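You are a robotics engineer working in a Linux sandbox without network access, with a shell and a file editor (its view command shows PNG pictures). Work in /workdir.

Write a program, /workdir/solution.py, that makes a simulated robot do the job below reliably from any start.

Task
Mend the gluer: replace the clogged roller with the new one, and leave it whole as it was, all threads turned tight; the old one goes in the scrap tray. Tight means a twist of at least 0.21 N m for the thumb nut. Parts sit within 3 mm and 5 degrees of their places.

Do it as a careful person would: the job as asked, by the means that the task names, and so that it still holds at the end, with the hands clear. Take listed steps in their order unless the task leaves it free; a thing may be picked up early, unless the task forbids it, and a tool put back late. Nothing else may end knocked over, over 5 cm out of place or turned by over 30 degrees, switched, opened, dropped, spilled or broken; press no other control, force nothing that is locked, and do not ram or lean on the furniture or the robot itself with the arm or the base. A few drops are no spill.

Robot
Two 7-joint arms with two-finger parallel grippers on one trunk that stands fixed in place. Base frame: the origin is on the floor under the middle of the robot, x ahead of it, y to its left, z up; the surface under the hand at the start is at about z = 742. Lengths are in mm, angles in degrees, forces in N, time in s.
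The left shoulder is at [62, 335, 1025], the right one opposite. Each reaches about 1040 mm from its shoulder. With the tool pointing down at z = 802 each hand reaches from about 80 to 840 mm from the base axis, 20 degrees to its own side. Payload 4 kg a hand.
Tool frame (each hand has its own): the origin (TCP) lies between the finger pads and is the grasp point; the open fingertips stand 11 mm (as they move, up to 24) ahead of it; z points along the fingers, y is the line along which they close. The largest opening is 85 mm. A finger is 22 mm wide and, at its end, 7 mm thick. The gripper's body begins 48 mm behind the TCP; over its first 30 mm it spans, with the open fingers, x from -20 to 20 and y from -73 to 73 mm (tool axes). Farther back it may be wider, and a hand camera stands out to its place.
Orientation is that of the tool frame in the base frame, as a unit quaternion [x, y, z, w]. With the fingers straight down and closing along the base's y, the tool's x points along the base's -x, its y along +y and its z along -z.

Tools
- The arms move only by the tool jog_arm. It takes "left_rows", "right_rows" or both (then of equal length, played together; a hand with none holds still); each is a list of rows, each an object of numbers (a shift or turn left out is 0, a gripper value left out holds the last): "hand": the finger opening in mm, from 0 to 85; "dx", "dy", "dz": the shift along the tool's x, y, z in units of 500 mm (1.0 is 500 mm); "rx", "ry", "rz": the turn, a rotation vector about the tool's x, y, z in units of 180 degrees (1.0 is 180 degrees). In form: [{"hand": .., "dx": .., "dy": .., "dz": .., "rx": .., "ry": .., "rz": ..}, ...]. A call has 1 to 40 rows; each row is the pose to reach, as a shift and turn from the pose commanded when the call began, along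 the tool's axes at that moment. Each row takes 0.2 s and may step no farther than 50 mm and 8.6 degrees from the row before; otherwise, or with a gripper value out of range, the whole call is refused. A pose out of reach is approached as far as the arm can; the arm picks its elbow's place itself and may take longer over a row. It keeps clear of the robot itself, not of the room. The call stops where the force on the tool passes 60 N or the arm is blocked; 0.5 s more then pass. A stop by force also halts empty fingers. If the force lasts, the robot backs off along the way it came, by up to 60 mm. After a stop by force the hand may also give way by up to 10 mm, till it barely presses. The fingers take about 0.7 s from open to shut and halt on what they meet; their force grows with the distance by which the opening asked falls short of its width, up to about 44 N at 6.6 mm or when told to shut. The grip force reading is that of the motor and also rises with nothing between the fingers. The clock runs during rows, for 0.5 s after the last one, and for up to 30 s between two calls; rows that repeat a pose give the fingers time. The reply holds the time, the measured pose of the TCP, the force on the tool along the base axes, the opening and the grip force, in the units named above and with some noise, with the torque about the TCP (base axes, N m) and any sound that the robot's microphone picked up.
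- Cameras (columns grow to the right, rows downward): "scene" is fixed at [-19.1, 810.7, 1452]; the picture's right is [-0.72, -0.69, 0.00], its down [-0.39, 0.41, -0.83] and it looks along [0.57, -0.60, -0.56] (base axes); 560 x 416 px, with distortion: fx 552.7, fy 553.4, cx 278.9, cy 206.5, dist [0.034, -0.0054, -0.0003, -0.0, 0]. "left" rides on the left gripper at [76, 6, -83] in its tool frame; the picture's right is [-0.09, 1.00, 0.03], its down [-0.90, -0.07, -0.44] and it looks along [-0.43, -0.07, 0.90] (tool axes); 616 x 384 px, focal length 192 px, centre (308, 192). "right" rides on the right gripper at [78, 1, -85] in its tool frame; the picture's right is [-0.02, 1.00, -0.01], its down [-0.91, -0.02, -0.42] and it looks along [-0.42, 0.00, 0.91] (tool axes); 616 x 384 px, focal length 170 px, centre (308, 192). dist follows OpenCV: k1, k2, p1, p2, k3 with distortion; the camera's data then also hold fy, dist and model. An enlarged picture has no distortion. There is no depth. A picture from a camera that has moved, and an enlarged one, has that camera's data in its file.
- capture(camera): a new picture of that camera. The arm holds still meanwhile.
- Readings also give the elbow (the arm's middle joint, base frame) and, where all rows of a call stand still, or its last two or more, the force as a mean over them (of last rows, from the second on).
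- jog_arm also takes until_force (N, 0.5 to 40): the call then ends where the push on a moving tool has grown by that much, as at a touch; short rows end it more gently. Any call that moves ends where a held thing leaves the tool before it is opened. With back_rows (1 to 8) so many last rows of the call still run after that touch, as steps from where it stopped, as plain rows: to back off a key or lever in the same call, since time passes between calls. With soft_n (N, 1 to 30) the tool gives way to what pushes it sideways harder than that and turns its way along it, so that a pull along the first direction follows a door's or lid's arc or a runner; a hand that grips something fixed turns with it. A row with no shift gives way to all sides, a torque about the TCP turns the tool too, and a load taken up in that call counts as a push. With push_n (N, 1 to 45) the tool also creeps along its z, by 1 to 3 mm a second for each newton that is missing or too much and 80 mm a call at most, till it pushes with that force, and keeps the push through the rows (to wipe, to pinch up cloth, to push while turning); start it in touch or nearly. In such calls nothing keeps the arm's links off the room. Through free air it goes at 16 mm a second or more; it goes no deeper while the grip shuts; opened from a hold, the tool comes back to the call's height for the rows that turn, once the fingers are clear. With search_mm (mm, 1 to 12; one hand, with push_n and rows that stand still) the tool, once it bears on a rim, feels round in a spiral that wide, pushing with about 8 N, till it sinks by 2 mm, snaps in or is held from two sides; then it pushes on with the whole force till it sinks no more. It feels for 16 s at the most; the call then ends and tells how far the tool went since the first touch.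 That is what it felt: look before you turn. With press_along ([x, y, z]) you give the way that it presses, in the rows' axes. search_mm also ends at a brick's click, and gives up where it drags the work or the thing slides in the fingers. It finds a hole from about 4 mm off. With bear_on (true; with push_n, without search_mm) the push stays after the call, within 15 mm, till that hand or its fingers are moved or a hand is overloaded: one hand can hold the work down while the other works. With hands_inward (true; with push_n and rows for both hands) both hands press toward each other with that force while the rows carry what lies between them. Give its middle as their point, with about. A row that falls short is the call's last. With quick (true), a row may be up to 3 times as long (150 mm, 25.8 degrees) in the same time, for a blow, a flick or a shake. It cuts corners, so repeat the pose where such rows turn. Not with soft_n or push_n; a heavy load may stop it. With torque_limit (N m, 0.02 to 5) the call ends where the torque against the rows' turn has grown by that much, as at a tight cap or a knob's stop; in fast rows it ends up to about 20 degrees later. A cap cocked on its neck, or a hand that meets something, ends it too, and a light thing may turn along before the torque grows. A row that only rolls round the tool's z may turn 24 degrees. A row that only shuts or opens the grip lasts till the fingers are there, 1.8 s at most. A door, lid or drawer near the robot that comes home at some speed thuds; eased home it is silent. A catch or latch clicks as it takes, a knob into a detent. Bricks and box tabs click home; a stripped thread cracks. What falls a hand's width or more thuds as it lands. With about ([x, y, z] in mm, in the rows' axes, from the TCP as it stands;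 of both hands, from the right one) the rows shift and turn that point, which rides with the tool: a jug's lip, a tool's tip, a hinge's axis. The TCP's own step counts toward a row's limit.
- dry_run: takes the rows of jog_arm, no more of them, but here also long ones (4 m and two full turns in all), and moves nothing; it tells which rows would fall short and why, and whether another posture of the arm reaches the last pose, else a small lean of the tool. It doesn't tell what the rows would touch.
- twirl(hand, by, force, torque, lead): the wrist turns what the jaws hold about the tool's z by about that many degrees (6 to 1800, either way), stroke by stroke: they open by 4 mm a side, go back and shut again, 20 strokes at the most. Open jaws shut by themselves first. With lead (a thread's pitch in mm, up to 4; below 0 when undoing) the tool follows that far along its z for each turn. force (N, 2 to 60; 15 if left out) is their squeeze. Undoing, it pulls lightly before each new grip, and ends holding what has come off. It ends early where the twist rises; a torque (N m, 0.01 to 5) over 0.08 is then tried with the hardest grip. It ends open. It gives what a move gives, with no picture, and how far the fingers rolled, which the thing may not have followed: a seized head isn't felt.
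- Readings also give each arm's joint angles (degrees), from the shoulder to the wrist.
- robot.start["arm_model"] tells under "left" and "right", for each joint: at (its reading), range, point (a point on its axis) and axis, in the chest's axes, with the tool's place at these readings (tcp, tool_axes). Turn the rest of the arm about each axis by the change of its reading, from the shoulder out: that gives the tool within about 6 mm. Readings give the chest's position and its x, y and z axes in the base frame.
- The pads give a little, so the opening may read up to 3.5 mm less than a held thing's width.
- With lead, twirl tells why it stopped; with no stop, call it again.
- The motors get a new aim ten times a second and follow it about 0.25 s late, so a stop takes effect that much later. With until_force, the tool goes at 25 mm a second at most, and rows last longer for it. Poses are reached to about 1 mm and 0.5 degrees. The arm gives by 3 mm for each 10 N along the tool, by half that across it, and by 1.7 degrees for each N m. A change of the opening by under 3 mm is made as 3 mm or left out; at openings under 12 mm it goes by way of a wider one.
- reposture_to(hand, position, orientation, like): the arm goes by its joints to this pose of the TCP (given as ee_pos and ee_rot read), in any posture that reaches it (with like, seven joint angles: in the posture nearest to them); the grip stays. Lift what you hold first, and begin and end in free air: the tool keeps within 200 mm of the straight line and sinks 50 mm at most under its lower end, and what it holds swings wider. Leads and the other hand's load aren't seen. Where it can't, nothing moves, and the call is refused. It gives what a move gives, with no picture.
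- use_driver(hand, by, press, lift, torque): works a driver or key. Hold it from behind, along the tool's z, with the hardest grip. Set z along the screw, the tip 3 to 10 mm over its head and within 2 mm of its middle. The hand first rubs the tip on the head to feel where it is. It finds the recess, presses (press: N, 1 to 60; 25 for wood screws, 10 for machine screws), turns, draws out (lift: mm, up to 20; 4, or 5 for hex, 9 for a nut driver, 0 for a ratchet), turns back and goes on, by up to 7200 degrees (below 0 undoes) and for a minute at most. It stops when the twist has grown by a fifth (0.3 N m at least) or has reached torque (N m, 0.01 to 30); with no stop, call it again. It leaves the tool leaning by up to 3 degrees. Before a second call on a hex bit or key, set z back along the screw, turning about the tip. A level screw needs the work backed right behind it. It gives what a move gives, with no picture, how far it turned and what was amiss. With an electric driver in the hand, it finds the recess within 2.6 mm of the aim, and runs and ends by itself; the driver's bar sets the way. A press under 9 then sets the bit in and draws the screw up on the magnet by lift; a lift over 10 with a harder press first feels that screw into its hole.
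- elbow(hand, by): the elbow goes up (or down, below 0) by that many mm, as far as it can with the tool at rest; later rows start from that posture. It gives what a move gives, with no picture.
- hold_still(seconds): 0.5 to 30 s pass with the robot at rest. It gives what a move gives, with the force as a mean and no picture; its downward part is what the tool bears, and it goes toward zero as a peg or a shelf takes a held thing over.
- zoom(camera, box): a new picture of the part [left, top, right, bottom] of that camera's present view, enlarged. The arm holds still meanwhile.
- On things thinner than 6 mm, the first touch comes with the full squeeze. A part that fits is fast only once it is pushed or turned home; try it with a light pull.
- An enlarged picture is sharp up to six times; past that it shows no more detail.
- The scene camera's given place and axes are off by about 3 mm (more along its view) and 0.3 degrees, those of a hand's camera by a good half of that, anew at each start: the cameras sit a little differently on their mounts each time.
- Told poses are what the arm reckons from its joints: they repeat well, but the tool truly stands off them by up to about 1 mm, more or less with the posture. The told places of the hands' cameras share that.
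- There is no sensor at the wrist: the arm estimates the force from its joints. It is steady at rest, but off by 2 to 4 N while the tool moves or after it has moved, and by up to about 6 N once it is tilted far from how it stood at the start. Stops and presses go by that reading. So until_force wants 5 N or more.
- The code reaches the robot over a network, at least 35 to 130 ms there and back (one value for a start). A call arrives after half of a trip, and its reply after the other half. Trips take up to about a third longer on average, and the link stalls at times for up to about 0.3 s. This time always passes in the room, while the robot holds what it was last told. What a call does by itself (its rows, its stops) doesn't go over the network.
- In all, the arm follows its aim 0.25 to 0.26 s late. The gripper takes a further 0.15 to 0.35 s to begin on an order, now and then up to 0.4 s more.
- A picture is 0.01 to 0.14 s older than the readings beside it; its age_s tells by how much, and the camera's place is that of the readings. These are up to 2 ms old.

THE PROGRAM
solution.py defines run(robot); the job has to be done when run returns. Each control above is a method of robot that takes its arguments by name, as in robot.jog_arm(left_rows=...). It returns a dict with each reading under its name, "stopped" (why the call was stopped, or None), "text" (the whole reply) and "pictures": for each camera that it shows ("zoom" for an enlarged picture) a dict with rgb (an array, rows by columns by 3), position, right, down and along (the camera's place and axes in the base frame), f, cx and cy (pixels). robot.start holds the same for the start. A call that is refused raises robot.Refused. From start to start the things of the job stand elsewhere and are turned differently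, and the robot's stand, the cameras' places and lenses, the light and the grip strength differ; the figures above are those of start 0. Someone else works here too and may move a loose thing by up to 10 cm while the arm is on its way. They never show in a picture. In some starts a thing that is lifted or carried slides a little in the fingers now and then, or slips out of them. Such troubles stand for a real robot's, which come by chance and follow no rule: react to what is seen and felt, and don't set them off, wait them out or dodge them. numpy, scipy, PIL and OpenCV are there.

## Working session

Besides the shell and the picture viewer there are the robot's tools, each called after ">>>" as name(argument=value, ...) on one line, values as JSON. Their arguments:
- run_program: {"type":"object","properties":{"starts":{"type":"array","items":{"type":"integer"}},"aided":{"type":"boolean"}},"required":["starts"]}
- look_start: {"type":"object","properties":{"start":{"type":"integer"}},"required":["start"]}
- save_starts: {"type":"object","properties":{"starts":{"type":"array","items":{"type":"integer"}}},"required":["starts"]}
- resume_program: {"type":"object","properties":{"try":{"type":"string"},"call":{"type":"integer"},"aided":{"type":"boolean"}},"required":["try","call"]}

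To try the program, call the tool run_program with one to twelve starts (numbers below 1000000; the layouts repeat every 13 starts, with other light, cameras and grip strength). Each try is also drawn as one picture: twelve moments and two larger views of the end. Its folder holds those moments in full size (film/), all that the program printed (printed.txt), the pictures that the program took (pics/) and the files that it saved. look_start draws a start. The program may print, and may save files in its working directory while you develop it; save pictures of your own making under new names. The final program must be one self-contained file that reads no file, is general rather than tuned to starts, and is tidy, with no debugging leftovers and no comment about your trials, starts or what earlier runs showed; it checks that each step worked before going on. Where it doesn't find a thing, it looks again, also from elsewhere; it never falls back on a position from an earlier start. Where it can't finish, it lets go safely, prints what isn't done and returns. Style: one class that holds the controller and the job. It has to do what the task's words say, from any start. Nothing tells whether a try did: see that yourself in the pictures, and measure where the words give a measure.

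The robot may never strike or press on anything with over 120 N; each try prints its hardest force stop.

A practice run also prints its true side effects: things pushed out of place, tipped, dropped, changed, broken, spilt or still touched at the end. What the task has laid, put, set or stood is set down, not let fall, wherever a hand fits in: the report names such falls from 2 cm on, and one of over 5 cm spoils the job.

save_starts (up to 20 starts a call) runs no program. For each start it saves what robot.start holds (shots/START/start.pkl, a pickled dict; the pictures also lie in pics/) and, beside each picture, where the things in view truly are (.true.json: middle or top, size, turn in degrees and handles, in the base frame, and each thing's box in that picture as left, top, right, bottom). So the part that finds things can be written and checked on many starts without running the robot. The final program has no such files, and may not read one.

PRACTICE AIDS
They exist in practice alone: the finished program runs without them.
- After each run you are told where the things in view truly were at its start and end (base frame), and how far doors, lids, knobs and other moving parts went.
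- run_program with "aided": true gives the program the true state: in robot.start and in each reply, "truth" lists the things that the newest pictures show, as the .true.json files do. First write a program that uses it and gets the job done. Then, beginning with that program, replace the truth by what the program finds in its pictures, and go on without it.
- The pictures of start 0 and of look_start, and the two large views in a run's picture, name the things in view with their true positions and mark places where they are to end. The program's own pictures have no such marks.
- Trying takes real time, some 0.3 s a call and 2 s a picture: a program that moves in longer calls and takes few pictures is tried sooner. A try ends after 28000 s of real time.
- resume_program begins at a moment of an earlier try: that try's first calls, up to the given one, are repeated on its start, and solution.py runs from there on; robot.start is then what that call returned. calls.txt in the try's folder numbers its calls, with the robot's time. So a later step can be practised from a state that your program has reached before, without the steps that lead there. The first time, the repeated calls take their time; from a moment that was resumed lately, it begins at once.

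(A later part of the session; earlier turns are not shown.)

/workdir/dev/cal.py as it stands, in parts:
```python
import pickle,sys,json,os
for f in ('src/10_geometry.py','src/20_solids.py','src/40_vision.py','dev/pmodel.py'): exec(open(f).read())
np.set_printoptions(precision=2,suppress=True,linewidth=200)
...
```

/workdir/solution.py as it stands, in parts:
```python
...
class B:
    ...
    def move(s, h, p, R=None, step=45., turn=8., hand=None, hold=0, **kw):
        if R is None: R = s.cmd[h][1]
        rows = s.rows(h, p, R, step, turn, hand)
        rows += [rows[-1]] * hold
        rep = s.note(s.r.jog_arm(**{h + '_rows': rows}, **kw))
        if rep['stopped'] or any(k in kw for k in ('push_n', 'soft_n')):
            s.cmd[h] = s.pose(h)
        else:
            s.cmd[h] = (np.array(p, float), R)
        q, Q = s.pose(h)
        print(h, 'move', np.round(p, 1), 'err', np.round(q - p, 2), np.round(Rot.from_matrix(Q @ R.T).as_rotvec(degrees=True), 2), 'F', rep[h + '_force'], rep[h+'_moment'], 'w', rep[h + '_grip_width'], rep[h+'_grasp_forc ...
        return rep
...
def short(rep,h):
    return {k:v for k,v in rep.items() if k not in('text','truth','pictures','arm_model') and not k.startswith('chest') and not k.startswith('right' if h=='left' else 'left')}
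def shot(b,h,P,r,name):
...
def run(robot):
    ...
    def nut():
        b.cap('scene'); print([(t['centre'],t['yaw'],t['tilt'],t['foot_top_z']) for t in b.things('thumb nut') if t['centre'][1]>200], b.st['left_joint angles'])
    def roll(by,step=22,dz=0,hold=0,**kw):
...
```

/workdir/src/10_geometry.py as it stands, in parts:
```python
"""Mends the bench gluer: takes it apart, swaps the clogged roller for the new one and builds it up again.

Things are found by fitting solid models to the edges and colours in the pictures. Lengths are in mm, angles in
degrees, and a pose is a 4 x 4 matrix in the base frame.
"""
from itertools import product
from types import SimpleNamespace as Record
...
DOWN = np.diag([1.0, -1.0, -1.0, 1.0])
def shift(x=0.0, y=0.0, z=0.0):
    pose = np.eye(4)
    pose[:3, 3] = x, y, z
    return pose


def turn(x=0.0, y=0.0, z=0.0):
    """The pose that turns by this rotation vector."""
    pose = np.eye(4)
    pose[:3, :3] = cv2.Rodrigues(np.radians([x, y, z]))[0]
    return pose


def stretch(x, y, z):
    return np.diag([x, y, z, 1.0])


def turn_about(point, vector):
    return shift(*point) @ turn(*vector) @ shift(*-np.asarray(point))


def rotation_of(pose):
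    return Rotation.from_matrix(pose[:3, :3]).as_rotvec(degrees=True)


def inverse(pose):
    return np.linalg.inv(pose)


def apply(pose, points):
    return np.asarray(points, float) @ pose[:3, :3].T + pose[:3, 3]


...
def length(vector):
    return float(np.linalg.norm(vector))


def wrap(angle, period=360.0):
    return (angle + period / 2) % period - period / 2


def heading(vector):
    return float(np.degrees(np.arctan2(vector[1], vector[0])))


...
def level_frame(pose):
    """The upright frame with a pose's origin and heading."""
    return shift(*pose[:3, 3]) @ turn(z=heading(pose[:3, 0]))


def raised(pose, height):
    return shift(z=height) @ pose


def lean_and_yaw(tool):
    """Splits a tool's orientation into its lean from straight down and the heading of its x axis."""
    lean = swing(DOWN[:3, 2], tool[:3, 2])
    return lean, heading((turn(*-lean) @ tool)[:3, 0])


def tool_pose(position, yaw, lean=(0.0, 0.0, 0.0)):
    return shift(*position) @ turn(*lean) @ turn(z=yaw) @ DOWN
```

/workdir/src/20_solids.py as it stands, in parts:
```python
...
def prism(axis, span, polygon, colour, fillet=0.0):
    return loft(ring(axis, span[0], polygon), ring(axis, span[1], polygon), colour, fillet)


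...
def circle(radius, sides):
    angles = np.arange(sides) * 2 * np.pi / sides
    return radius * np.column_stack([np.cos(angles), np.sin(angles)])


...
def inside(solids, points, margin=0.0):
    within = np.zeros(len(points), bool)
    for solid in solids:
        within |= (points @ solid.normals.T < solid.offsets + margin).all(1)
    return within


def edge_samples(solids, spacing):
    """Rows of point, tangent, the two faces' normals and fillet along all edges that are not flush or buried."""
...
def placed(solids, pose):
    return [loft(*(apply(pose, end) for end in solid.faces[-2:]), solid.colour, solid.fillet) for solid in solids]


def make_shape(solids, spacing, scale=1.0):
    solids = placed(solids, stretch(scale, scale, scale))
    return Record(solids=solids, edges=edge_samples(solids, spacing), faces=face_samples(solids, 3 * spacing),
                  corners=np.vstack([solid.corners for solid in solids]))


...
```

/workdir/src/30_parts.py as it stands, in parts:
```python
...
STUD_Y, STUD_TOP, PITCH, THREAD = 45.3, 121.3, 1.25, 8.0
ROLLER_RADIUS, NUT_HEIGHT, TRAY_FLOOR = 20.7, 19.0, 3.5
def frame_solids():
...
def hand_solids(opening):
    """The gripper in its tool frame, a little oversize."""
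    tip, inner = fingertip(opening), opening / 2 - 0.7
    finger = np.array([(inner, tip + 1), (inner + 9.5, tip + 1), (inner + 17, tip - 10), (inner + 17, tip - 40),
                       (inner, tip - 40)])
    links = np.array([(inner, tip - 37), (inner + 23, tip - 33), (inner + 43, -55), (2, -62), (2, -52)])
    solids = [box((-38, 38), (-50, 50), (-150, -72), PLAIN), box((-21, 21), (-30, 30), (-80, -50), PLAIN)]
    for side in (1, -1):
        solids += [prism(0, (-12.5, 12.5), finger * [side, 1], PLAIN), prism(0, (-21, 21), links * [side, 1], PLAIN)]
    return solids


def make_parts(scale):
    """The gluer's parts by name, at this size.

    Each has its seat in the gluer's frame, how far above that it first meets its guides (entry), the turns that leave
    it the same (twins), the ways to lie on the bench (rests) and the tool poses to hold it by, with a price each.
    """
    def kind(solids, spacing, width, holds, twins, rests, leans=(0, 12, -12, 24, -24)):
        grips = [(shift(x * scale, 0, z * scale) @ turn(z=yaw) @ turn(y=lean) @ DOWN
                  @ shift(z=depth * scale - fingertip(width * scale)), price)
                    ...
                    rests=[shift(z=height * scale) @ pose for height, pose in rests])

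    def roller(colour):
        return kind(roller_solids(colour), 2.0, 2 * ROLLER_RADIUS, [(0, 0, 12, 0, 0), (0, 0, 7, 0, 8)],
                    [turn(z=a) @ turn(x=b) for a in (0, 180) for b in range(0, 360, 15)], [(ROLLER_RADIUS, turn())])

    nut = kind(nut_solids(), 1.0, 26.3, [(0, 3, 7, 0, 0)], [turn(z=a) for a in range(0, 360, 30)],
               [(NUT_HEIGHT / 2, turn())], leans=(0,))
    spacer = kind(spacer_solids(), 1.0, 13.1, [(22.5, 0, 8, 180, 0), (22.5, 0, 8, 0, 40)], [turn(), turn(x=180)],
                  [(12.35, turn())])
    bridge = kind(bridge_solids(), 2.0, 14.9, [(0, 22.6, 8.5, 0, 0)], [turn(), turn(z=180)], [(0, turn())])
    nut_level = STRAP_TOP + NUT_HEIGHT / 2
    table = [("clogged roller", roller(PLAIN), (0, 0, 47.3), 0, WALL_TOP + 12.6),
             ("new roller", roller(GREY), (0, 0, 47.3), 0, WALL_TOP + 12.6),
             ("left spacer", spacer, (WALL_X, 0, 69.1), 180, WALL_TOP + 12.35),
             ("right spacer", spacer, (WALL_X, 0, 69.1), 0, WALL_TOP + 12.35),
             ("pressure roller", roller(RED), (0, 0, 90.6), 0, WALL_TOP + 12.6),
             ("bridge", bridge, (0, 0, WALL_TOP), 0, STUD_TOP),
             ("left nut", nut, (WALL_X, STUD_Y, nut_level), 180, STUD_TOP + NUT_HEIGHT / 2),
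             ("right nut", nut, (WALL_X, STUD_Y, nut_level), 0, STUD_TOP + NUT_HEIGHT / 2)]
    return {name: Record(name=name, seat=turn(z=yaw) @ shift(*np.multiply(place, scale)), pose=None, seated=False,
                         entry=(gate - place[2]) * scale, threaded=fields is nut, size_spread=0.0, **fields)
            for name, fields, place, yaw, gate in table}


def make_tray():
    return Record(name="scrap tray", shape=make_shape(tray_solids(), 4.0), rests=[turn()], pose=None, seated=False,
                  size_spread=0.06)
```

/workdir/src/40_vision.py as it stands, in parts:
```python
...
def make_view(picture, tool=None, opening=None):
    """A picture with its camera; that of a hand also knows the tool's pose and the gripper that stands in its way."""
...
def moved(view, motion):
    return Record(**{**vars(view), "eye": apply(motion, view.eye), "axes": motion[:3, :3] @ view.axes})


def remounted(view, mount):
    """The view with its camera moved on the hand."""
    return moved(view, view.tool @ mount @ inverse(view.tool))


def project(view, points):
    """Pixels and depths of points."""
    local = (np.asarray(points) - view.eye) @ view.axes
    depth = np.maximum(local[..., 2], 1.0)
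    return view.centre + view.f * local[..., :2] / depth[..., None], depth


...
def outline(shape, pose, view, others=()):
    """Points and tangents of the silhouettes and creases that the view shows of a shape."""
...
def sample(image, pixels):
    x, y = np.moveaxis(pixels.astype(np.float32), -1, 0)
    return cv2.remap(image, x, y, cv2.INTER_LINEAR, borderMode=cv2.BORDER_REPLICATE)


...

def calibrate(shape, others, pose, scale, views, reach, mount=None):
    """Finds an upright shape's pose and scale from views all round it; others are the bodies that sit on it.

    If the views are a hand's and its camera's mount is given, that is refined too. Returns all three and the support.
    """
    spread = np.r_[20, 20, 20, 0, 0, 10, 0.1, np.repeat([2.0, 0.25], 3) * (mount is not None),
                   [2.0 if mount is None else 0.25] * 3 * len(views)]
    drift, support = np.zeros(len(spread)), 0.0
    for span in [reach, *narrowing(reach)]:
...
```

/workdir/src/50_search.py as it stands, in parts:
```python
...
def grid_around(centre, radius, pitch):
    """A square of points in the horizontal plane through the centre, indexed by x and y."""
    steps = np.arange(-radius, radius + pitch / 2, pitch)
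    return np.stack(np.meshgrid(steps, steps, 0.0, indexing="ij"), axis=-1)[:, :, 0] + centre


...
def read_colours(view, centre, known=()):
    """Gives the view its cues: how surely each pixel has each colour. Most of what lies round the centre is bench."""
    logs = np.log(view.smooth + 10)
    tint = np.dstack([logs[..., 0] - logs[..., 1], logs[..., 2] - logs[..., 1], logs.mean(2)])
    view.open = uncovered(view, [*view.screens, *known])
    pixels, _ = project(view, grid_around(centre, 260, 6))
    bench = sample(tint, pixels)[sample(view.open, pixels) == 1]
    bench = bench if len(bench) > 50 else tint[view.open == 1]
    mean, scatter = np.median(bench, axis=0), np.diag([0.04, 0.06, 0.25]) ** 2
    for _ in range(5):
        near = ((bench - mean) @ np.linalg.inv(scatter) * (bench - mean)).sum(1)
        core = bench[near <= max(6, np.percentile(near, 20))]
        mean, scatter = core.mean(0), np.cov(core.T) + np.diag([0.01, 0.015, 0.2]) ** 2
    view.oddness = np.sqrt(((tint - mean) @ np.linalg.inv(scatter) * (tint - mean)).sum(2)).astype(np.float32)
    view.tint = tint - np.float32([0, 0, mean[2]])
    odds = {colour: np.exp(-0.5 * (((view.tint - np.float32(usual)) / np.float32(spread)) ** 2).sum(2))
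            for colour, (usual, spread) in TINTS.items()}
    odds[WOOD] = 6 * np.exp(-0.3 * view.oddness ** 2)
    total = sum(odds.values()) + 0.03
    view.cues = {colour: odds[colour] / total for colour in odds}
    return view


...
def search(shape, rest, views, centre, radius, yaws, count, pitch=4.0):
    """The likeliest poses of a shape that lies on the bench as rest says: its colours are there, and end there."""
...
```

```bash
cd /workdir && cat > src/60_arm.py <<'E'
# -------------------------------------------------------------------------------------------------------- the job

BENCH_LEVEL = 742.0
HOVER = 50.0
SWEEP = 119.0
TIGHT = 0.21
SEEN = 0.45
MAP_PITCH = 5.0
STACK = ["left spacer", "right spacer", "pressure roller", "bridge", "left nut", "right nut"]


class GluerMender:
    """The controller and the job. One arm works at a time; a step that goes wrong raises RuntimeError."""

    def __init__(self, robot):
        self.robot = robot
        self.state = dict(robot.start)
        self.arms = [self.describe_arm("left", 1), self.describe_arm("right", -1)]
        self.arm = self.arms[0]
        self.held = None
        self.gluer = Record(shape=None, pose=shift(550, 0, BENCH_LEVEL), scale=1.05)
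        self.parts, self.tray = {}, make_tray()
        self.overviews, self.grid, self.bare = [], None, None

    # ------------------------------------------------------------------------------------------------ the arms

    def describe_arm(self, side, sign):
        model, tool = self.state["arm_model"][side], self.tool(side)
        shoulder, elbow, wrist = np.array(model["point"], float)[[1, 3, 5]]
        lens = moved(make_view(self.state["pictures"][side]), inverse(tool))
        return Record(side=side, sign=sign, lens=lens, mount=np.eye(4), calibrated=False, at_rest=False,
                      shoulder=self.state["chest position"] + shoulder @ np.array(self.state["chest axes"]),
                      upper=length(elbow - shoulder), fore=length(wrist - elbow), hand=length(model["tcp"] - wrist))

    def call(self, control, **arguments):
        self.state.update(getattr(self.robot, control)(**arguments))
        return self.state["stopped"]

    def reading(self, name, side=None):
        return np.array(self.state[f"{side or self.arm.side}_{name}"], float)

    def tool(self, side=None):
        return shift(*self.reading("ee_pos", side)) @ turn(
            *Rotation.from_quat(self.reading("ee_rot", side)).as_rotvec(degrees=True))

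    @staticmethod
    def span(arm, tool):
        """From the shoulder to the wrist."""
        return tool[:3, 3] - arm.hand * tool[:3, 2] - arm.shoulder

    def roll(self, arm, tool):
        return wrap(heading(tool[:3, 0]) - heading(self.span(arm, tool)))

    def strain(self, arm, tool):
        """How awkward a tool pose is for an arm; infinite where it is beyond the arm."""
        span, roll = self.span(arm, tool), abs(self.roll(arm, tool))
        reach, lean = length(span), np.degrees(np.arccos(np.clip(-tool[2, 2], -1, 1)))
        spare = arm.upper + arm.fore - reach
        if spare < 8 or reach < 290 or roll > 155 or lean > 40:
            return np.inf
        return lean + 0.5 * max(0, 45 - spare) + 0.03 * roll + 0.4 * max(0, roll - 115)

    def within_reach(self, tool):
        """The pose, drawn toward the shoulder as far as the arm needs."""
        span = self.span(self.arm, tool)
        room = np.sqrt((self.arm.upper + self.arm.fore - 7) ** 2 - span[2] ** 2)
        return shift(*span[:2] * min(0, room / length(span[:2]) - 1)) @ tool

    def jog(self, steps, opening=None, **options):
        """Plays rows of shift and rotation vector in the tool's axes. Returns why it stopped, if it did."""
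        rows = [dict(zip(("dx", "dy", "dz", "rx", "ry", "rz"), (step / np.repeat([500, 180], 3)).tolist()),
                     **({} if opening is None else {"hand": float(opening)})) for step in steps]
        stopped = self.call("jog_arm", **{f"{self.arm.side}_rows": rows}, **options)
        self.arm.at_rest = False
        if self.held:
            part = self.held
            part.pose = self.tool() @ part.in_hand
            if self.reading("grip_width") < 0.75 * part.width - 2:
                self.held, part.lost = None, True
                raise RuntimeError(f"the {part.name} slipped out of the fingers")
        return stopped

    def follow(self, path, **options):
        """Moves the tool along poses, of which the first is the present one."""
        for first in range(0, len(path) - 1, 20):
            steps = [inverse(path[first]) @ pose for pose in path[first + 1:first + 21]]
            stopped = self.jog([np.r_[step[:3, 3], rotation_of(step)] for step in steps], **options)
            if stopped:
                return stopped
        return None

    def glide(self, goal, stride=45.0, **options):
        """Moves the tool in a straight line, rolling it the way round that the wrist allows."""
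        start, wrist = self.tool(), -self.arm.sign * self.reading("joint angles")[6]
        ends = []
        for pose, roll in ((start, wrist + wrap(self.roll(self.arm, start) - wrist)),
                           (goal, self.roll(self.arm, goal))):
            lean, yaw = lean_and_yaw(pose)
            unwound = heading(self.span(self.arm, pose)) + roll
            ends.append(np.r_[pose[:3, 3], unwound + wrap(yaw - unwound), lean])
        way = ends[1] - ends[0]
        count = 1 + int(max(length(way[:3]) / stride, (abs(way[3]) + length(way[4:])) / 8.4))
        return self.follow([tool_pose(at[:3], at[3], at[4:]) for at in np.linspace(*ends, count + 1)], **options)

    def move(self, goal, within=6.0, **options):
        """Moves the tool through free air, and corrects what it is off by."""
        for _ in range(4):
            miss = inverse(goal) @ self.tool()
            if max(length(miss[:3, 3]), length(rotation_of(miss))) < within:
                return
            stopped = self.glide(goal, **options)
            if stopped:
                raise RuntimeError(f"the {self.arm.side} arm was stopped: {stopped}")
        if length((inverse(goal) @ self.tool())[:3, 3]) > within + 2:
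            raise RuntimeError(f"the {self.arm.side} arm falls short")

    def set_opening(self, opening):
        self.jog([np.zeros(6)], opening)

    def travel(self, goal, **options):
        """Goes up, across and down, with the fingers and their load just clear of what lies on the way."""
        start, level = self.tool(), self.gluer.pose[2, 3] + (50 if self.parts else 200)
        way = np.linspace(start[:2, 3], goal[:2, 3], 20)
        load = apply(self.held.in_hand, self.held.shape.corners) if self.held else np.zeros((1, 3))
        for shape, pose in self.bodies(self.held):
            corners = apply(pose, shape.corners)
            near = np.linalg.norm(corners[:, None, :2] - way, axis=2).min(1) < 150
            level = corners[near, 2].max(initial=level)
        hang = max(25, *(-(load @ pose[2, :3]).min() for pose in (start, goal)))
        for pose in (start, goal):
            self.move(self.within_reach(raised(pose, max(0, level + 18 + hang - pose[2, 3]))), **options)
        self.move(goal, **options)

    def rest(self, arm):
        """Takes an arm out to its side, clear of the work and of the other arm."""
        if not arm.at_rest:
            self.arm = arm
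            self.travel(tool_pose(arm.shoulder + (280, arm.sign * 230, 70), arm.sign * 80))
            arm.at_rest = True

    def use(self, arm):
        for other in self.arms:
            if other is not arm:
                self.rest(other)
        self.arm = arm

    def use_nearest(self, point):
        self.use(min(self.arms, key=lambda arm: length(point[:2] - arm.shoulder[:2]) - 150 * arm.calibrated))

E
cat > src/70_look.py <<'E'
    # -------------------------------------------------------------------------------------------------- seeing

    def bodies(self, without=None):
        """Shape and pose of everything whose place is known."""
        return [(thing.shape, thing.pose) for thing in (self.gluer, self.tray, *self.parts.values())
                if thing is not without and not thing.lost]

    def look(self, points=None, margin=0.0):
        """A view from the working hand: all it sees, or these points and a margin round them, enlarged."""
        side, lens = self.arm.side, self.arm.lens
        if points is None:
            self.call("capture", camera=side)
        else:
            pixels, depth = project(lens, apply(inverse(self.tool()), points))
            border = (margin * lens.f / depth)[:, None]
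            low, high = np.clip([(pixels - border).min(0), (pixels + border).max(0)], 0, lens.size)
            half = lens.size * max(1 / 6, ((high - low) / lens.size).max()) / 2
            middle = np.clip((low + high) / 2, half, lens.size - half)
            self.call("zoom", camera=side, box=np.r_[middle - half, middle + half].round().astype(int).tolist())
        picture = self.state["pictures"][side if points is None else "zoom"]
        return remounted(make_view(picture, self.tool(), self.reading("grip_width")), self.arm.mount)

    def overview(self):
        """A wide view with its colours read; the map of bare bench takes over what lies under the camera."""
        view = self.look()
        read_colours(view, self.gluer.pose[:3, 3], self.bodies())
        self.chart(view)
        return view

    def chart(self, view):
        pixels, _ = project(view, self.grid)
        steep = np.linalg.norm(self.grid[..., :2] - view.eye[:2], axis=2) < view.eye[2] - self.grid[..., 2]
        seen, wood = sample(view.open, pixels) == 1, sample(view.wood, pixels) > 0.5
        self.bare = np.where(seen & (wood | steep), wood, self.bare)

    def look_down_on(self, point, height=270.0, roll=60.0):
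        """Brings the nearest hand's camera over a point of the bench."""
        self.use_nearest(point)
        yaw = heading(point - self.arm.shoulder) + self.arm.sign * roll
        self.travel(self.within_reach(tool_pose((*point[:2], self.gluer.pose[2, 3] + height), yaw) @ shift(x=-50)))

    def circle_gluer(self):
        """Takes the working hand round the gluer and yields an enlarged view of it from each side."""
        pose, scale = self.gluer.pose, self.gluer.scale
        corners = apply(pose, scale * np.vstack([solid.corners for solid in frame_solids()]))
        middle = apply(pose, (0, 25, 0))
        first = 1 if self.roll(self.arm, self.tool()) > 0 else -1
        for roll, out, height in ((125, 70, 215), (45, -20, 250), (-45, 50, 200), (-125, 70, 235)):
            yaw = heading(middle - self.arm.shoulder) + first * roll
            self.travel(self.within_reach(tool_pose(middle + (0, 0, height), yaw) @ shift(x=out)), opening=85)
            yield self.look(corners, 12)

    def survey(self):
        """Finds the gluer, its size, the bare bench round it, the scrap tray and the new roller."""
        fitted = [(part.shape, part.seat) for name, part in make_parts(1.0).items() if name != "new roller"]
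        solids = frame_solids() + [solid for shape, seat in fitted for solid in placed(shape.solids, seat)]
        whole, usual, middle = make_shape(solids, 4.0), make_shape(solids, 4.0, 1.05), self.gluer.pose[:3, 3]
        pictures = self.robot.start["pictures"]
        views = [make_view(pictures[arm.side], self.tool(arm.side), 85) for arm in self.arms]
        scene = read_colours(make_view(pictures["scene"]), middle)
        for sideways in (0, 300, -300, 0):
            views = [read_colours(view, middle) for view in views]
            guess = search(usual, turn(), [scene, *views], middle, 750, np.arange(0, 360, 10), 1, pitch=6.0)[0]
            self.gluer.pose, close_ups = guess, []
            self.use_nearest(apply(guess, (-120, 0, 0)))
            for view in self.circle_gluer():
                close_ups.append(view)
                views.append(self.look())
            pose, scale, _, support = max((calibrate(whole, [], guess, size, views[-4:], 16) for size in
                                           (0.96, 1.05, 1.14)), key=lambda result: result[3])
            if support > SEEN:
                break
            self.look_down_on(middle + (0, sideways, 0), 340)
            views.append(self.look())
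        else:
            raise RuntimeError("the gluer is not to be seen")
        pose, scale, self.arm.mount, _ = calibrate(make_shape(frame_solids(), 2.5), fitted, pose, scale, close_ups, 5,
                                                   self.arm.mount)
        self.arm.calibrated = True
        self.gluer = Record(shape=make_shape(frame_solids(), 2.0, scale), pose=pose, scale=scale, lost=False)
        self.parts = make_parts(scale)
        for name in ["clogged roller", *STACK]:
            part = self.parts[name]
            part.pose, part.seated, part.lost = pose @ part.seat, True, False
        self.grid = grid_around(pose[:3, 3], 550, MAP_PITCH)
        self.bare = np.zeros(self.grid.shape[:2], bool)
        self.overviews = [read_colours(view, pose[:3, 3], self.bodies()) for view in views]
        for view in self.overviews:
            self.chart(view)
        for thing in (self.tray, self.parts["new roller"]):
            thing.pose = search(thing.shape, thing.rests[0], views, pose[:3, 3], 550, np.arange(0, 180, 7.5), 1)[0]
            self.find(thing)

    def calibrate_camera(self):
        """Finds how the working hand's camera sits, by the gluer."""
        back = inverse(self.gluer.pose)
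        others = [(shape, back @ pose) for shape, pose in self.bodies(self.gluer)]
        _, _, mount, support = calibrate(self.gluer.shape, others, self.gluer.pose, 1.0, list(self.circle_gluer()), 6,
                                         self.arm.mount)
        if support < SEEN:
            raise RuntimeError(f"the {self.arm.side} camera does not make out the gluer")
        self.arm.mount, self.arm.calibrated = mount, True

    def sight(self, thing, guess, reach):
        """Takes a close look where a thing should be. Notes its pose and returns True if it is there."""
        view = self.look(apply(guess, thing.shape.corners), reach + 5)
        turning = np.degrees(reach / np.abs(thing.shape.corners).max()) / 2
        spread = [reach / 2, reach / 2, *thing.unevenness, turning, *[thing.size_spread] * 2]
        pose, support = fit(thing.shape, guess, [view], spread, reach, self.bodies(thing))
        if support > SEEN:
            thing.pose, thing.lost = pose, False
        return support > SEEN

    def find(self, thing):
        """Looks for a loose thing: round its last place, from two sides, and then all round the gluer."""
        thing.lost = True
        last = np.r_[thing.pose[:2, 3], self.gluer.pose[2, 3]]
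        around = apply(self.gluer.pose, [(0, -120, 0), (-280, 0, 0), (280, 0, 0), (100, 200, 0)])
        for centre, roll in [(last, 60), (last, -60), *product(around, [60])]:
            self.look_down_on(centre, roll=roll)
            view = self.overview()
            for rest in thing.rests:
                for guess in search(thing.shape, rest, [view], centre, 240, np.arange(0, 360, 10), 2, pitch=3.0):
                    if self.sight(thing, guess, 12):
                        return
        raise RuntimeError(f"the {thing.name} is not to be seen")

    def check_hold(self):
        """Measures how the held part lies in the fingers. Returns the view, which also shows what is below it."""
        part, tool = self.held, self.tool()
        lens = moved(self.arm.lens, tool)
        lens.screens = [(Record(solids=hand_solids(part.width)), tool)]
        view = self.look(outline(part.shape, part.pose, lens)[0], 22)
        pose, support = fit(part.shape, part.pose, [view], [0.6, 0.4, 0.3, 0.3, 0.4, 0.5], 2, frame=tool)
        slid, better = fit(part.shape, part.pose, [view], [5, 0.4, 5, 0.3, 8, 0.5], 10, frame=tool)
        if better > support + 0.05:
            pose, support = slid, better
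        if support < SEEN:
            raise RuntimeError(f"the {part.name} lies askew in the fingers")
        part.pose, part.in_hand = pose, inverse(tool) @ pose
        return view

E
cat > src/80_plan.py <<'E'
    # ------------------------------------------------------------------------------------------------ planning

    def clash(self, arm, tool, part):
        """The price of the open hand's coming near known things, or into room that no view has shown empty."""
        points = apply(tool, hand_points(part.width + 14, tuple(arm.lens.eye)))
        price = 0.0
        for shape, pose in self.bodies(part):
            local = apply(inverse(pose), points)
            local = local[((local > shape.corners.min(0) - 4) & (local < shape.corners.max(0) + 4)).all(1)]
            if len(local):
                price += 10 * inside(shape.solids, local, 4).any() + 40 * np.sqrt(inside(shape.solids, local).sum())
        local = apply(inverse(self.gluer.pose), points)
        unknown = (local[:, 2] > 60) & (np.abs(local[:, :2]).max(1) > 160)
        for view in self.overviews:
            unknown &= sample(view.wood * view.open, project(view, points[None])[0])[0] < 0.5
        return price + 30 * unknown.mean()

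    def cheapest(self, part, options):
        """Of rows of price, arm, tool poses and outcome: the outcome that costs least with strain and clashes."""
        priced = [(price + sum(max(self.strain(arm, tool), self.strain(arm, raised(tool, HOVER))) for tool in tools),
                   arm, tools, outcome) for price, arm, tools, outcome in options]
        least, best = np.inf, None
        for price, arm, tools, outcome in sorted(priced, key=lambda row: row[0])[:150]:
            if price >= least:
                break
            price += sum(self.clash(arm, tool, part) for tool in tools)
            if price < least:
                least, best = price, outcome
        return best

    def choose_grip(self, part, goal):
        """The arm and the tool pose, in the part's frame, to take it by; if at all possible, one that fits the goal."""
        options = []
        for arm, twin, (grip, price) in product(self.arms, part.twins, part.grips):
            grip, price = twin @ grip, price + 15 * (arm is not self.arm) + 25 * (not arm.calibrated)
            if self.strain(arm, part.pose @ grip) < np.inf:
                options.append((price + 300, arm, [part.pose @ grip], (arm, grip)))
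                options += [(price + extra, arm, [part.pose @ grip, end @ grip], (arm, grip))
                            for end, extra in self.variants(part, goal)]
        choice = self.cheapest(part, options)
        if choice is None:
            raise RuntimeError(f"the {part.name} is out of reach")
        return choice

    @staticmethod
    def variants(part, goal):
        """The poses that are as good as the goal; turning a part end for end has a small price."""
        return [] if goal is None else [(goal @ twin, 5 * (twin[0, 0] < 0)) for twin in part.twins]

    def reachable(self, goals):
        """Of pairs of pose and price for the held part, the best that its arm can bring it to; or None."""
        grip = inverse(self.held.in_hand)
        return self.cheapest(self.held, [(price, self.arm, [pose @ grip], pose) for pose, price in goals])

    def free_spots(self, near):
        """Poses on bare bench for the held part, priced by their distance from a point and by want of room."""
        part, free = self.held, self.bare.astype(np.uint8)
        for shape, pose in self.bodies(part):
            cells = (apply(pose, shape.corners) - self.grid[0, 0])[:, 1::-1] / MAP_PITCH
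            cv2.fillConvexPoly(free, cv2.convexHull(cells.round().astype(np.int32)), 0)
        room = ndimage.distance_transform_edt(np.pad(free, 1))[1:-1, 1:-1] * MAP_PITCH
        grip = inverse(part.in_hand)
        lying = min((rest @ twin for rest, twin in product(part.rests, part.twins)), key=lambda pose: (pose @ grip)[2, 2])
        fingers = apply(grip, list(product((-12, 12), np.array([-1, 1]) * (part.width / 2 + 18), [0])))
        reach = np.linalg.norm(self.grid[..., :2] - self.arm.shoulder[:2], axis=2)
        remoteness = 0.1 * np.linalg.norm(self.grid[..., :2] - near[:2], axis=2) + np.maximum(0, abs(reach - 480) - 190)
        spots = []
        for yaw in heading(self.gluer.pose[:3, 0]) - heading((lying @ grip)[:3, 0]) + np.arange(0, 360, 45):
            cells = apply(turn(z=yaw) @ lying, np.vstack([part.shape.corners, fingers]))[:, 1::-1] / MAP_PITCH
            footprint = np.zeros((61, 61), np.uint8)
            cv2.fillConvexPoly(footprint, cv2.convexHull((cells + 30).round().astype(np.int32)), 1)
            clearance = cv2.erode(room, footprint)
            price = np.where(clearance > 12, remoteness + np.maximum(0, 35 - clearance), np.inf)
            best = np.argwhere((price == ndimage.minimum_filter(price, 5)) & (price < np.inf))
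            spots += [(shift(*self.grid[i, j]) @ turn(z=yaw) @ lying, price[i, j]) for i, j in best]
        return spots

E
cat > src/90_job.py <<'E'
    # ------------------------------------------------------------------------------------------------ handling

    def take(self, part, goal):
        """Picks a part up, out of its seat or off the bench, in a way that suits its goal."""
        for _ in range(4):
            if part.lost:
                self.find(part)
            arm, grip = self.choose_grip(part, goal)
            self.use(arm)
            if not arm.calibrated:
                self.calibrate_camera()
            self.travel(raised(part.pose @ grip, HOVER), opening=part.width + 30)
            if self.sight(part, part.pose, 4):
                break
            part.lost = not part.seated
        else:
            raise RuntimeError(f"the {part.name} is not where it was seen")
        grasp = part.pose @ grip
        self.move(raised(grasp, HOVER - 15), 1.5, opening=part.width + 14)
        self.move(grasp, 1.5, stride=5, until_force=9)
        self.move(grasp, 0.3)
        self.clamp(part, inverse(grip))
        if part.threaded and part.seated:
            self.unscrew(part)
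        lift, part.seated = part.entry + 6 if part.seated else 20, False
        self.move(raised(self.tool(), lift), stride=5, until_force=30)

    def clamp(self, part, in_hand):
        self.set_opening(0)
        if abs(self.reading("grip_width") - part.width) > 4:
            raise RuntimeError(f"the fingers did not close on the {part.name}")
        self.held, part.in_hand = part, in_hand

    def release(self, rise=0.0):
        part, self.held = self.held, None
        self.set_opening(part.width + 14)
        if rise:
            self.move(raised(self.tool(), rise), stride=25)

    def lower(self, goal):
        """Lowers the held part to a pose till it is borne. Returns how far above that pose it is then."""
        end = goal @ inverse(self.held.in_hand)
        stopped = self.tool()[2, 3] > end[2, 3] + 6 and self.glide(raised(end, 3), stride=4, until_force=7)
        if not (stopped or self.glide(raised(end, -9), stride=1.2, until_force=6)):
            return -np.inf
        return self.tool()[2, 3] - end[2, 3]

    def park(self, near):
        """Sets the held part down on bare bench."""
        part, spot = self.held, None
        for _ in range(6):
            best = self.reachable(self.free_spots(near))
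            if best is None:
                break
            if spot is None or length((best - spot)[:3, 3]) > 40 or length(rotation_of(best @ inverse(spot))) > 20:
                spot = best
                self.travel(raised(spot @ inverse(part.in_hand), HOVER))
                self.check_hold()
                self.overview()
                continue
            self.move(raised(best @ inverse(part.in_hand), HOVER), 2)
            self.move(raised(best @ inverse(part.in_hand), 18), stride=15)
            if abs(self.lower(best)) < 4:
                part.pose = raised(part.pose, best[2, 3] - part.pose[2, 3])
                self.release(HOVER)
                return
            self.bare &= np.linalg.norm(self.grid[..., :2] - best[:2, 3], axis=2) > 60
            self.move(raised(self.tool(), HOVER))
        raise RuntimeError(f"there is no room for the {part.name}")

    def scrap_place(self):
        return raised(level_frame(self.tray.pose), TRAY_FLOOR + ROLLER_RADIUS * self.gluer.scale)

    def scrap(self, goal):
        """Lays the held roller in the scrap tray."""
        part, before = self.held, self.scrap_place()
        self.travel(raised(goal @ inverse(part.in_hand), HOVER))
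        self.check_hold()
        if not self.sight(self.tray, self.tray.pose, 8):
            self.tray.lost = True
            raise RuntimeError("the scrap tray has been moved")
        goal = self.scrap_place() @ inverse(before) @ goal
        self.move(raised(goal @ inverse(part.in_hand), HOVER - 5), 2)
        if abs(self.lower(goal)) > 5:
            raise RuntimeError(f"the {part.name} does not reach the tray's floor")
        self.release(HOVER)
        if not (self.sight(part, part.pose, 10) and length((part.pose - goal)[:2, 3]) < 40):
            raise RuntimeError(f"the {part.name} does not lie in the tray")

    def insert(self, goal):
        """Lowers the held part into its seat, lined up by sight and, where it catches, by feel."""
        part = self.held
        seat = inverse(self.gluer.pose) @ goal
        floor = THREAD * self.gluer.scale * part.threaded
        self.travel(raised(goal @ inverse(part.in_hand), part.entry + 14))
        for offset in [(0, 0), (0, 0), *0.9 * circle(1, 2), *1.8 * circle(1, 2), *1.2 * circle(1, 6)[[1, 2, 4, 5]]]:
            view = self.check_hold()
            goal = self.gluer_in(view, goal) @ seat
            aim = shift(*self.tool()[:2, :2] @ offset) @ goal
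            self.move(raised(aim @ inverse(part.in_hand), part.entry + 2), 0.25)
            above = self.lower(raised(aim, floor))
            if abs(above) < 2.5:
                break
            self.move(raised(goal @ inverse(part.in_hand), part.entry + 6), 2, stride=5, until_force=30)
        else:
            raise RuntimeError(f"the {part.name} does not go into its seat")
        part.seated = True
        if part.threaded:
            self.screw_down(part, goal)
        self.release(HOVER)
        part.pose = goal
        self.confirm_seat(part, seat)

    def gluer_in(self, view, place):
        """The gluer's pose as this view has it near a place, which cancels what the arm and camera are off by."""
        pose, support = fit(self.gluer.shape, self.gluer.pose, [view], [1, 1, 0.5, 0.1, 0.1, 0.2], 3,
                            self.bodies(self.gluer), level_frame(place))
        return pose if support > SEEN else self.gluer.pose

    def confirm_seat(self, part, seat):
        if not self.sight(part, part.pose, 4):
            raise RuntimeError(f"the {part.name} is not to be seen in its seat")
        miss = inverse(self.gluer.pose @ seat) @ part.pose
        if length(miss[:3, 3]) > 2.5:
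            raise RuntimeError(f"the {part.name} sits {length(miss[:3, 3]):.1f} mm off its place")

    # ------------------------------------------------------------------------------------------------- threads

    def twist(self, angle, lead=0.0, **options):
        """Rolls the tool clockwise, as seen from above, and advances it by the lead for each turn."""
        shares = np.linspace(0, angle, 2 + int(abs(angle) / 23.9))[1:]
        return self.jog([np.array([0, 0, lead * share / 360, 0, 0, share]) for share in shares], **options)

    def regrip(self, nut, place, roll):
        """Lets go of a nut that sits on its stud, and grips it anew with the wrist at that roll."""
        self.release()
        self.twist(self.roll(self.arm, self.tool()) - roll)
        grip = nut.grips[0][0]
        self.move(shift(*place[:3, 3]) @ turn(z=heading(self.tool()[:3, 0])) @ grip, 0.8)
        self.clamp(nut, inverse(grip))

    def comes_off(self):
        """Pulls lightly at the held nut."""
        before = self.tool()[2, 3]
        self.jog([np.array([0, 0, -3, 0, 0, 0])] * 2)
        if self.tool()[2, 3] - before > 2.0:
            return True
        self.jog([np.array([0, 0, 3, 0, 0, 0])])
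        return False

    def unscrew(self, nut):
        scale, place = self.gluer.scale, nut.pose
        end = (self.gluer.pose @ nut.seat)[2, 3] + THREAD * scale
        for _ in range(16):
            angle = SWEEP - self.roll(self.arm, self.tool())
            self.twist(-angle, PITCH * scale)
            place = raised(place, min(PITCH * scale * angle / 360, end - place[2, 3]))
            if place[2, 3] > end - 3 and self.comes_off():
                return
            self.regrip(nut, place, -SWEEP)
        raise RuntimeError(f"the {nut.name} does not come off")

    def screw_down(self, nut, seat):
        """Starts the held nut on its thread, runs it down and tightens it."""
        pitch, start = PITCH * self.gluer.scale, self.tool()
        angles = np.arange(0, self.roll(self.arm, start) + SWEEP, 8.0)
        self.follow([raised(turn_about(seat[:3, 3], (0, 0, -angle)) @ start, -pitch * angle / 360) for angle in angles])
        height = THREAD * self.gluer.scale - pitch * angles.max(initial=0) / 360
        for _ in range(16):
            self.regrip(nut, raised(seat, max(height, 0)), SWEEP)
            stopped = self.twist(2 * SWEEP, pitch, torque_limit=0.25)
            height -= pitch * (SWEEP - self.roll(self.arm, self.tool())) / 360
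            if stopped or height < -pitch:
                self.regrip(nut, raised(seat, max(height, 0)), 45)
                if self.tighten():
                    return
        raise RuntimeError(f"the {nut.name} does not get tight")

    def felt_twist(self, count):
        """The mean of several readings of the torque about the vertical."""
        readings = [self.reading("moment")[2]]
        for _ in range(count - 1):
            self.call("hold_still", seconds=0.5)
            readings.append(self.reading("moment")[2])
        return np.mean(readings)

    def tighten(self):
        """Turns the held nut on in small steps. True once it has borne well over the twist that counts as tight."""
        idle = self.felt_twist(8)
        for _ in range(22):
            self.twist(4)
            if self.felt_twist(2) - idle > 1.5 * TIGHT and self.felt_twist(8) - idle > 1.6 * TIGHT:
                return True
        return False

    # ------------------------------------------------------------------------------------------------- the job

    def bring(self, part, place=None, put=None):
        """Takes a part and puts it at the pose that place() gives, or else aside. Starts over after a mishap."""
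        home = (self.gluer.pose @ part.seat)[:3, 3]
        for _ in range(6):
            try:
                self.free_hand()
                if self.tray.lost:
                    self.find(self.tray)
                goal = place() if place else None
                self.take(part, goal)
                end = self.reachable(self.variants(part, goal))
                if end is not None:
                    return put(end)
                self.park(home)
                if goal is None:
                    return None
            except RuntimeError as mishap:
                print(f"Once more: {mishap}.")
        raise RuntimeError(f"the {part.name} could not be brought to its place")

    def free_hand(self):
        """After a mishap: sets down what the hand still holds, and opens it."""
        if self.held and self.held.seated:
            self.release(HOVER)
        elif self.held:
            self.park(self.held.pose[:3, 3])

    def mend(self):
        self.survey()
        for name in reversed(STACK):
            self.bring(self.parts[name])
        self.bring(self.parts["clogged roller"], self.scrap_place, self.scrap)
        for name in ["new roller", *STACK]:
            part = self.parts[name]
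            self.bring(part, lambda: self.gluer.pose @ part.seat, self.insert)

    def run(self):
        try:
            self.mend()
        except RuntimeError as failure:
            print(f"Not finished: {failure}.")
        for arm in self.arms:
            self.rest(arm)


def run(robot):
    GluerMender(robot).run()
E
python - <<'E'
s=open('src/60_arm.py').read()
s=s.replace("scale=1.05)","scale=1.05, lost=True)")
open('src/60_arm.py','w').write(s)
s=open('src/30_parts.py').read()
s=s.replace("threaded=fields is nut, size_spread=0.0, **fields)","threaded=fields is nut, size_spread=0.0, lost=True,\n                         unevenness=(5, 0, 8) if name == \"new roller\" else (0.5, 0.3, 0.5), **fields)")
s=s.replace("                  size_spread=0.06)","                  size_spread=0.06, unevenness=(2, 0, 0), lost=True)")
s=s.replace('''def make_parts(''','''@lru_cache
def hand_points(opening, eye):
    """Points on the gripper, its camera and the wrist, in the tool frame."""
    camera = placed([box((-26, 26), (-26, 26), (-45, 10), PLAIN)], shift(*eye))
    wrist = box((-50, 90), (-50, 50), (-260, -150), PLAIN)
    return np.vstack([edge_samples(hand_solids(opening) + camera, 8), edge_samples([wrist], 25)])[:, :3]


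def make_parts(''')
s=s.replace("[(22.5, 0, 8, 180, 0), (22.5, 0, 8, 0, 40)]","[(26, 0, 6.5, 180, 0), (26, 0, 6.5, 0, 40)]")
s=s.replace("prism(0, (-21, 21), links","prism(0, (-20, 20), links")
open('src/30_parts.py','w').write(s)
s=open('src/10_geometry.py').read()
s=s.replace("from itertools","from functools import lru_cache\nfrom itertools")
open('src/10_geometry.py','w').write(s)
s=open('src/50_search.py').read()
s=s.replace('''    view.oddness = np.sqrt(((tint - mean) @ np.linalg.inv(scatter) * (tint - mean)).sum(2)).astype(np.float32)
    view.tint = tint - np.float32([0, 0, mean[2]])
''','''    oddness = ((tint - mean) @ np.linalg.inv(scatter) * (tint - mean)).sum(2).astype(np.float32)
    view.wood = (cv2.medianBlur(oddness, 3) < 4.5 ** 2).astype(np.float32)
    tint[..., 2] -= mean[2]
''').replace("view.tint","tint").replace("view.oddness ** 2","oddness")
open('src/50_search.py','w').write(s)
E
cat > dev/debug.py <<'E'


# ======================= dev hooks =======================
import time as _time, pickle as _pickle, sys as _sys, traceback as _tb
np.set_printoptions(precision=2, suppress=True, linewidth=220)
_M = GluerMender; _log = open('log.txt', 'w'); _me = [None]; _n = [0]; _calls = [0]
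def _say(*a):
    print(f"[{_calls[0]} {_me[0].state['clock']:.0f}]", *a, file=_log, flush=True)
def _p(T): return f"{T[:3,3].round(1)}{Rotation.from_matrix(T[:3,:3]).as_euler('ZYX',degrees=True).round(1)}"
def _draw(v, bodies, name, others=()):
    im = v.rgb[:, :, ::-1].copy()
    for (sh, p), c in zip(bodies, [(255, 0, 255), (0, 255, 255)][-len(bodies):]):
        for u in project(v, outline(sh, p, v, others)[0])[0]:
            cv2.circle(im, tuple(int(x) for x in np.round(u * 16)), 10, c, -1, cv2.LINE_AA, 4)
    cv2.putText(im, name, (4, 376), 0, 0.5, (0, 255, 255), 1)
    return im
def _slim(v): return {k: x for k, x in vars(v).items() if k in ('rgb', 'axes', 'f', 'eye', 'centre', 'size', 'tool')}
_fit = fit
def fit(shape, pose, views, spread, reach, others=(), frame=None):
    r = _fit(shape, pose, views, spread, reach, others, frame)
    m = _me[0]; who = _sys._getframe(1).f_code.co_name
    things = [m.gluer, m.tray, *m.parts.values()]
    name = min([t for t in things if t.shape is shape], key=lambda t: length((t.pose - pose)[:3, 3]))
    name = getattr(name, 'name', 'gluer')
    f = level_frame(pose) if frame is None else frame
    d = np.r_[f[:3, :3].T @ (r[0] - pose)[:3, 3], f[:3, :3].T @ rotation_of(r[0] @ inverse(pose))]
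    _n[0] += 1
    _say(f'  fit{_n[0]} {who} {name} reach {reach} sup {r[1]:.2f} d', d.round(2))
    cv2.imwrite(f'f{_n[0]:03d}.jpg', _draw(views[0], [(shape, r[0])], f'{who} {name} {r[1]:.2f}', others))
    v = views[0]
    if not hasattr(v, 'saved'):
        v.saved = True
        _pickle.dump(dict(view=_slim(v), w=float(m.reading('grip_width')), name=name, pose=pose, result=r, scale=m.gluer.scale, who=who,
                          poses={getattr(t, 'name', 'gluer'): t.pose for t in things if not t.lost}), open(f'f{_n[0]:03d}.pkl', 'wb'))
    return r
_cal = calibrate
def calibrate(shape, others, pose, scale, views, reach, mount=None):
    r = _cal(shape, others, pose, scale, views, reach, mount)
    _say('  calibrate', _p(r[0]), 'scale %.4f sup %.2f' % (r[1], r[3]), '' if mount is None else f'mount {apply(r[2], _me[0].arm.lens.eye) - _me[0].arm.lens.eye} {rotation_of(r[2])}')
    if mount is not None:
        S = r[0] @ stretch(*[r[1]] * 3)
        cv2.imwrite(f'cal_{_me[0].arm.side}.jpg', np.hstack([_draw(remounted(v, r[2]), [(shape, S)], '', [(o, S @ s) for o, s in others]) for v in views]))
        _pickle.dump(([_slim(v) for v in views], pose, scale), open(f'cal_{_me[0].arm.side}.pkl', 'wb'))
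    return r
def _wrap(name, before=None, after=None):
    f = getattr(_M, name)
    def g(self, *a, **k):
        if before: _say(name, before(self, *a, **k))
        try: r = f(self, *a, **k)
        except RuntimeError as e:
            if not hasattr(e, 'said'): e.said = 1; _say('!!', name, e)
            raise
        if after: _say(' ', name, '->', after(self, r, *a, **k))
        return r
    setattr(_M, name, g)
_call = _M.call; _raw = open('raw.txt', 'w')
def _c(self, control, **k):
    r = _call(self, control, **k); _calls[0] += 1
    fr = _sys._getframe(1); names = []
    while fr and len(names) < 6:
        if fr.f_code.co_name not in ('g', 'jog', 'follow'): names.append(fr.f_code.co_name)
        fr = fr.f_back
    rows = k.get(self.arm.side + '_rows')
    print(_calls[0], '%.1f' % self.state['clock'], self.arm.side[0], control, '<'.join(names[:3]), len(rows) if rows else '', _p(self.tool() @ DOWN), 'F', self.reading('force'), 'M', self.reading('moment'), 'w', self.reading('grip_width'), self.reading('grasp_force'), 'j', self.reading('joint angles').round().astype(int), r or '', self.state.pop('sound', '') or '', file=_raw, flush=True)
    return r
_M.call = _c
def _snap(self):
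    d = {k: v for k, v in vars(self).items() if k not in ('robot', 'state')}
    _pickle.dump(d, open(f'snap{_calls[0]}.pkl', 'wb')) if False else None
_wrap('bring', before=lambda s, p, *a: '=== ' + p.name)
_wrap('find', before=lambda s, p, *a: p.name, after=lambda s, r, p, *a: _p(p.pose))
_wrap('choose_grip', after=lambda s, r, p, g: f'{r[0].side} {_p(p.pose @ r[1] @ DOWN)} roll {s.roll(r[0], p.pose @ r[1]):.0f} strain {s.strain(r[0], p.pose @ r[1]):.0f} clash {s.clash(r[0], p.pose @ r[1], p):.0f}')
_wrap('lower', after=lambda s, r, g, *a, **k: f'{r:.2f} miss {(s.held.pose - g)[:2, 3]} F {s.reading("force")} at {_p(inverse(s.gluer.pose) @ g)}')
_wrap('comes_off', after=lambda s, r: r)
_wrap('tighten', after=lambda s, r, *a: r)
for _k in ('take', 'park', 'insert', 'scrap', 'survey'): _wrap(_k)
_ch = _M.chart
def _chart(self, view):
    _ch(self, view); cv2.imwrite('bare.png', self.bare[::-1, ::-1].astype(np.uint8) * 255)
_M.chart = _chart
def run(robot):
    t0 = _time.time(); m = _me[0] = _M(robot)
    try: m.run()
    except Exception: print(_tb.format_exc()[-900:])
    print('calls', _calls[0], 'clock', m.state['clock'], 'real', round(_time.time() - t0), 'cpu', round(_time.process_time()))
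E
cat > mk.sh <<'E'
#!/bin/sh
# mk.sh [final]: builds solution.py
cd /workdir
if [ "$1" = final ]; then cat src/*.py > solution.py; else cat src/*.py dev/debug.py $1 > solution.py; fi
python -c "import ast;ast.parse(open('solution.py').read())" && wc -l solution.py
E
chmod +x mk.sh; ./mk.sh; python - <<'E'
import pickle
s=pickle.load(open('shots/0/start.pkl','rb')); print(list(s.keys()))
E
```

```text
1312 solution.py
['stopped', 'text', 'clock', 'left_ee_pos', 'left_ee_rot', 'left_force', 'left_moment', 'left_grip_width', 'left_grasp_force', 'left_joint angles', 'left_elbow', 'right_ee_pos', 'right_ee_rot', 'right_force', 'right_moment', 'right_grip_width', 'right_grasp_force', 'right_joint angles', 'right_elbow', 'chest position', 'chest axes', 'pictures', 'arm_model']
```

>>> run_program(starts=[0])

```text
start 0: the program ran to its end; ended at 580 s after 460 calls; force stops 1, the hardest at 63 N; side effects: gr cradle was pushed out of place; gr bridge is still touched; picture: runs/010_start0/film.png
truly, at the start (base frame, mm): new roller middle [411.0, 304.0, 763.0], turned -180.0 degrees; pressure roller middle [450.0, 155.0, 833.0], turned -90.0 degrees; spacer block middle [451.0, 68.0, 811.0], turned -90.0 degrees; spacer block middle [450.0, 242.0, 811.0], turned 90.0 degrees; bridge bar middle [451.0, 155.0, 858.0], turned -90.0 degrees; thumb nut middle [496.0, 78.0, 860.0], turned -90.0 degrees; thumb nut middle [405.0, 231.0, 861.0], turned -1.0 degrees; clogged roller middle [451.0, 155.0, 789.0], turned -90.0 degrees; scrap tray top [522.0, -133.0, 746.0], turned -101.0 degrees; roller cradle middle [498.0, 482.0, 748.0], turned -101.0 degrees; scrap tray middle [522.0, -133.0, 761.0], turned -101.0 degrees; leaflet middle [739.0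, 380.0, 866.0], turned -91.0 degrees
truly, at the end (base frame, mm): 
Once more: there is no room for the bridge.
Once more: there is no room for the bridge.
Once more: there is no room for the bridge.
Once more: there is no room for the bridge.
Once more: the left arm was stopped: stopped in row 2 (left hand): the force on the tool passed its limit at 63 N (the readings are from after the stop); the commanded pose is now the measured one.
Once more: there is no room for the bridge.
Not finished: the bridge could not be brought to its place.
calls 460 clock 579.7 real 472 cpu 25
```

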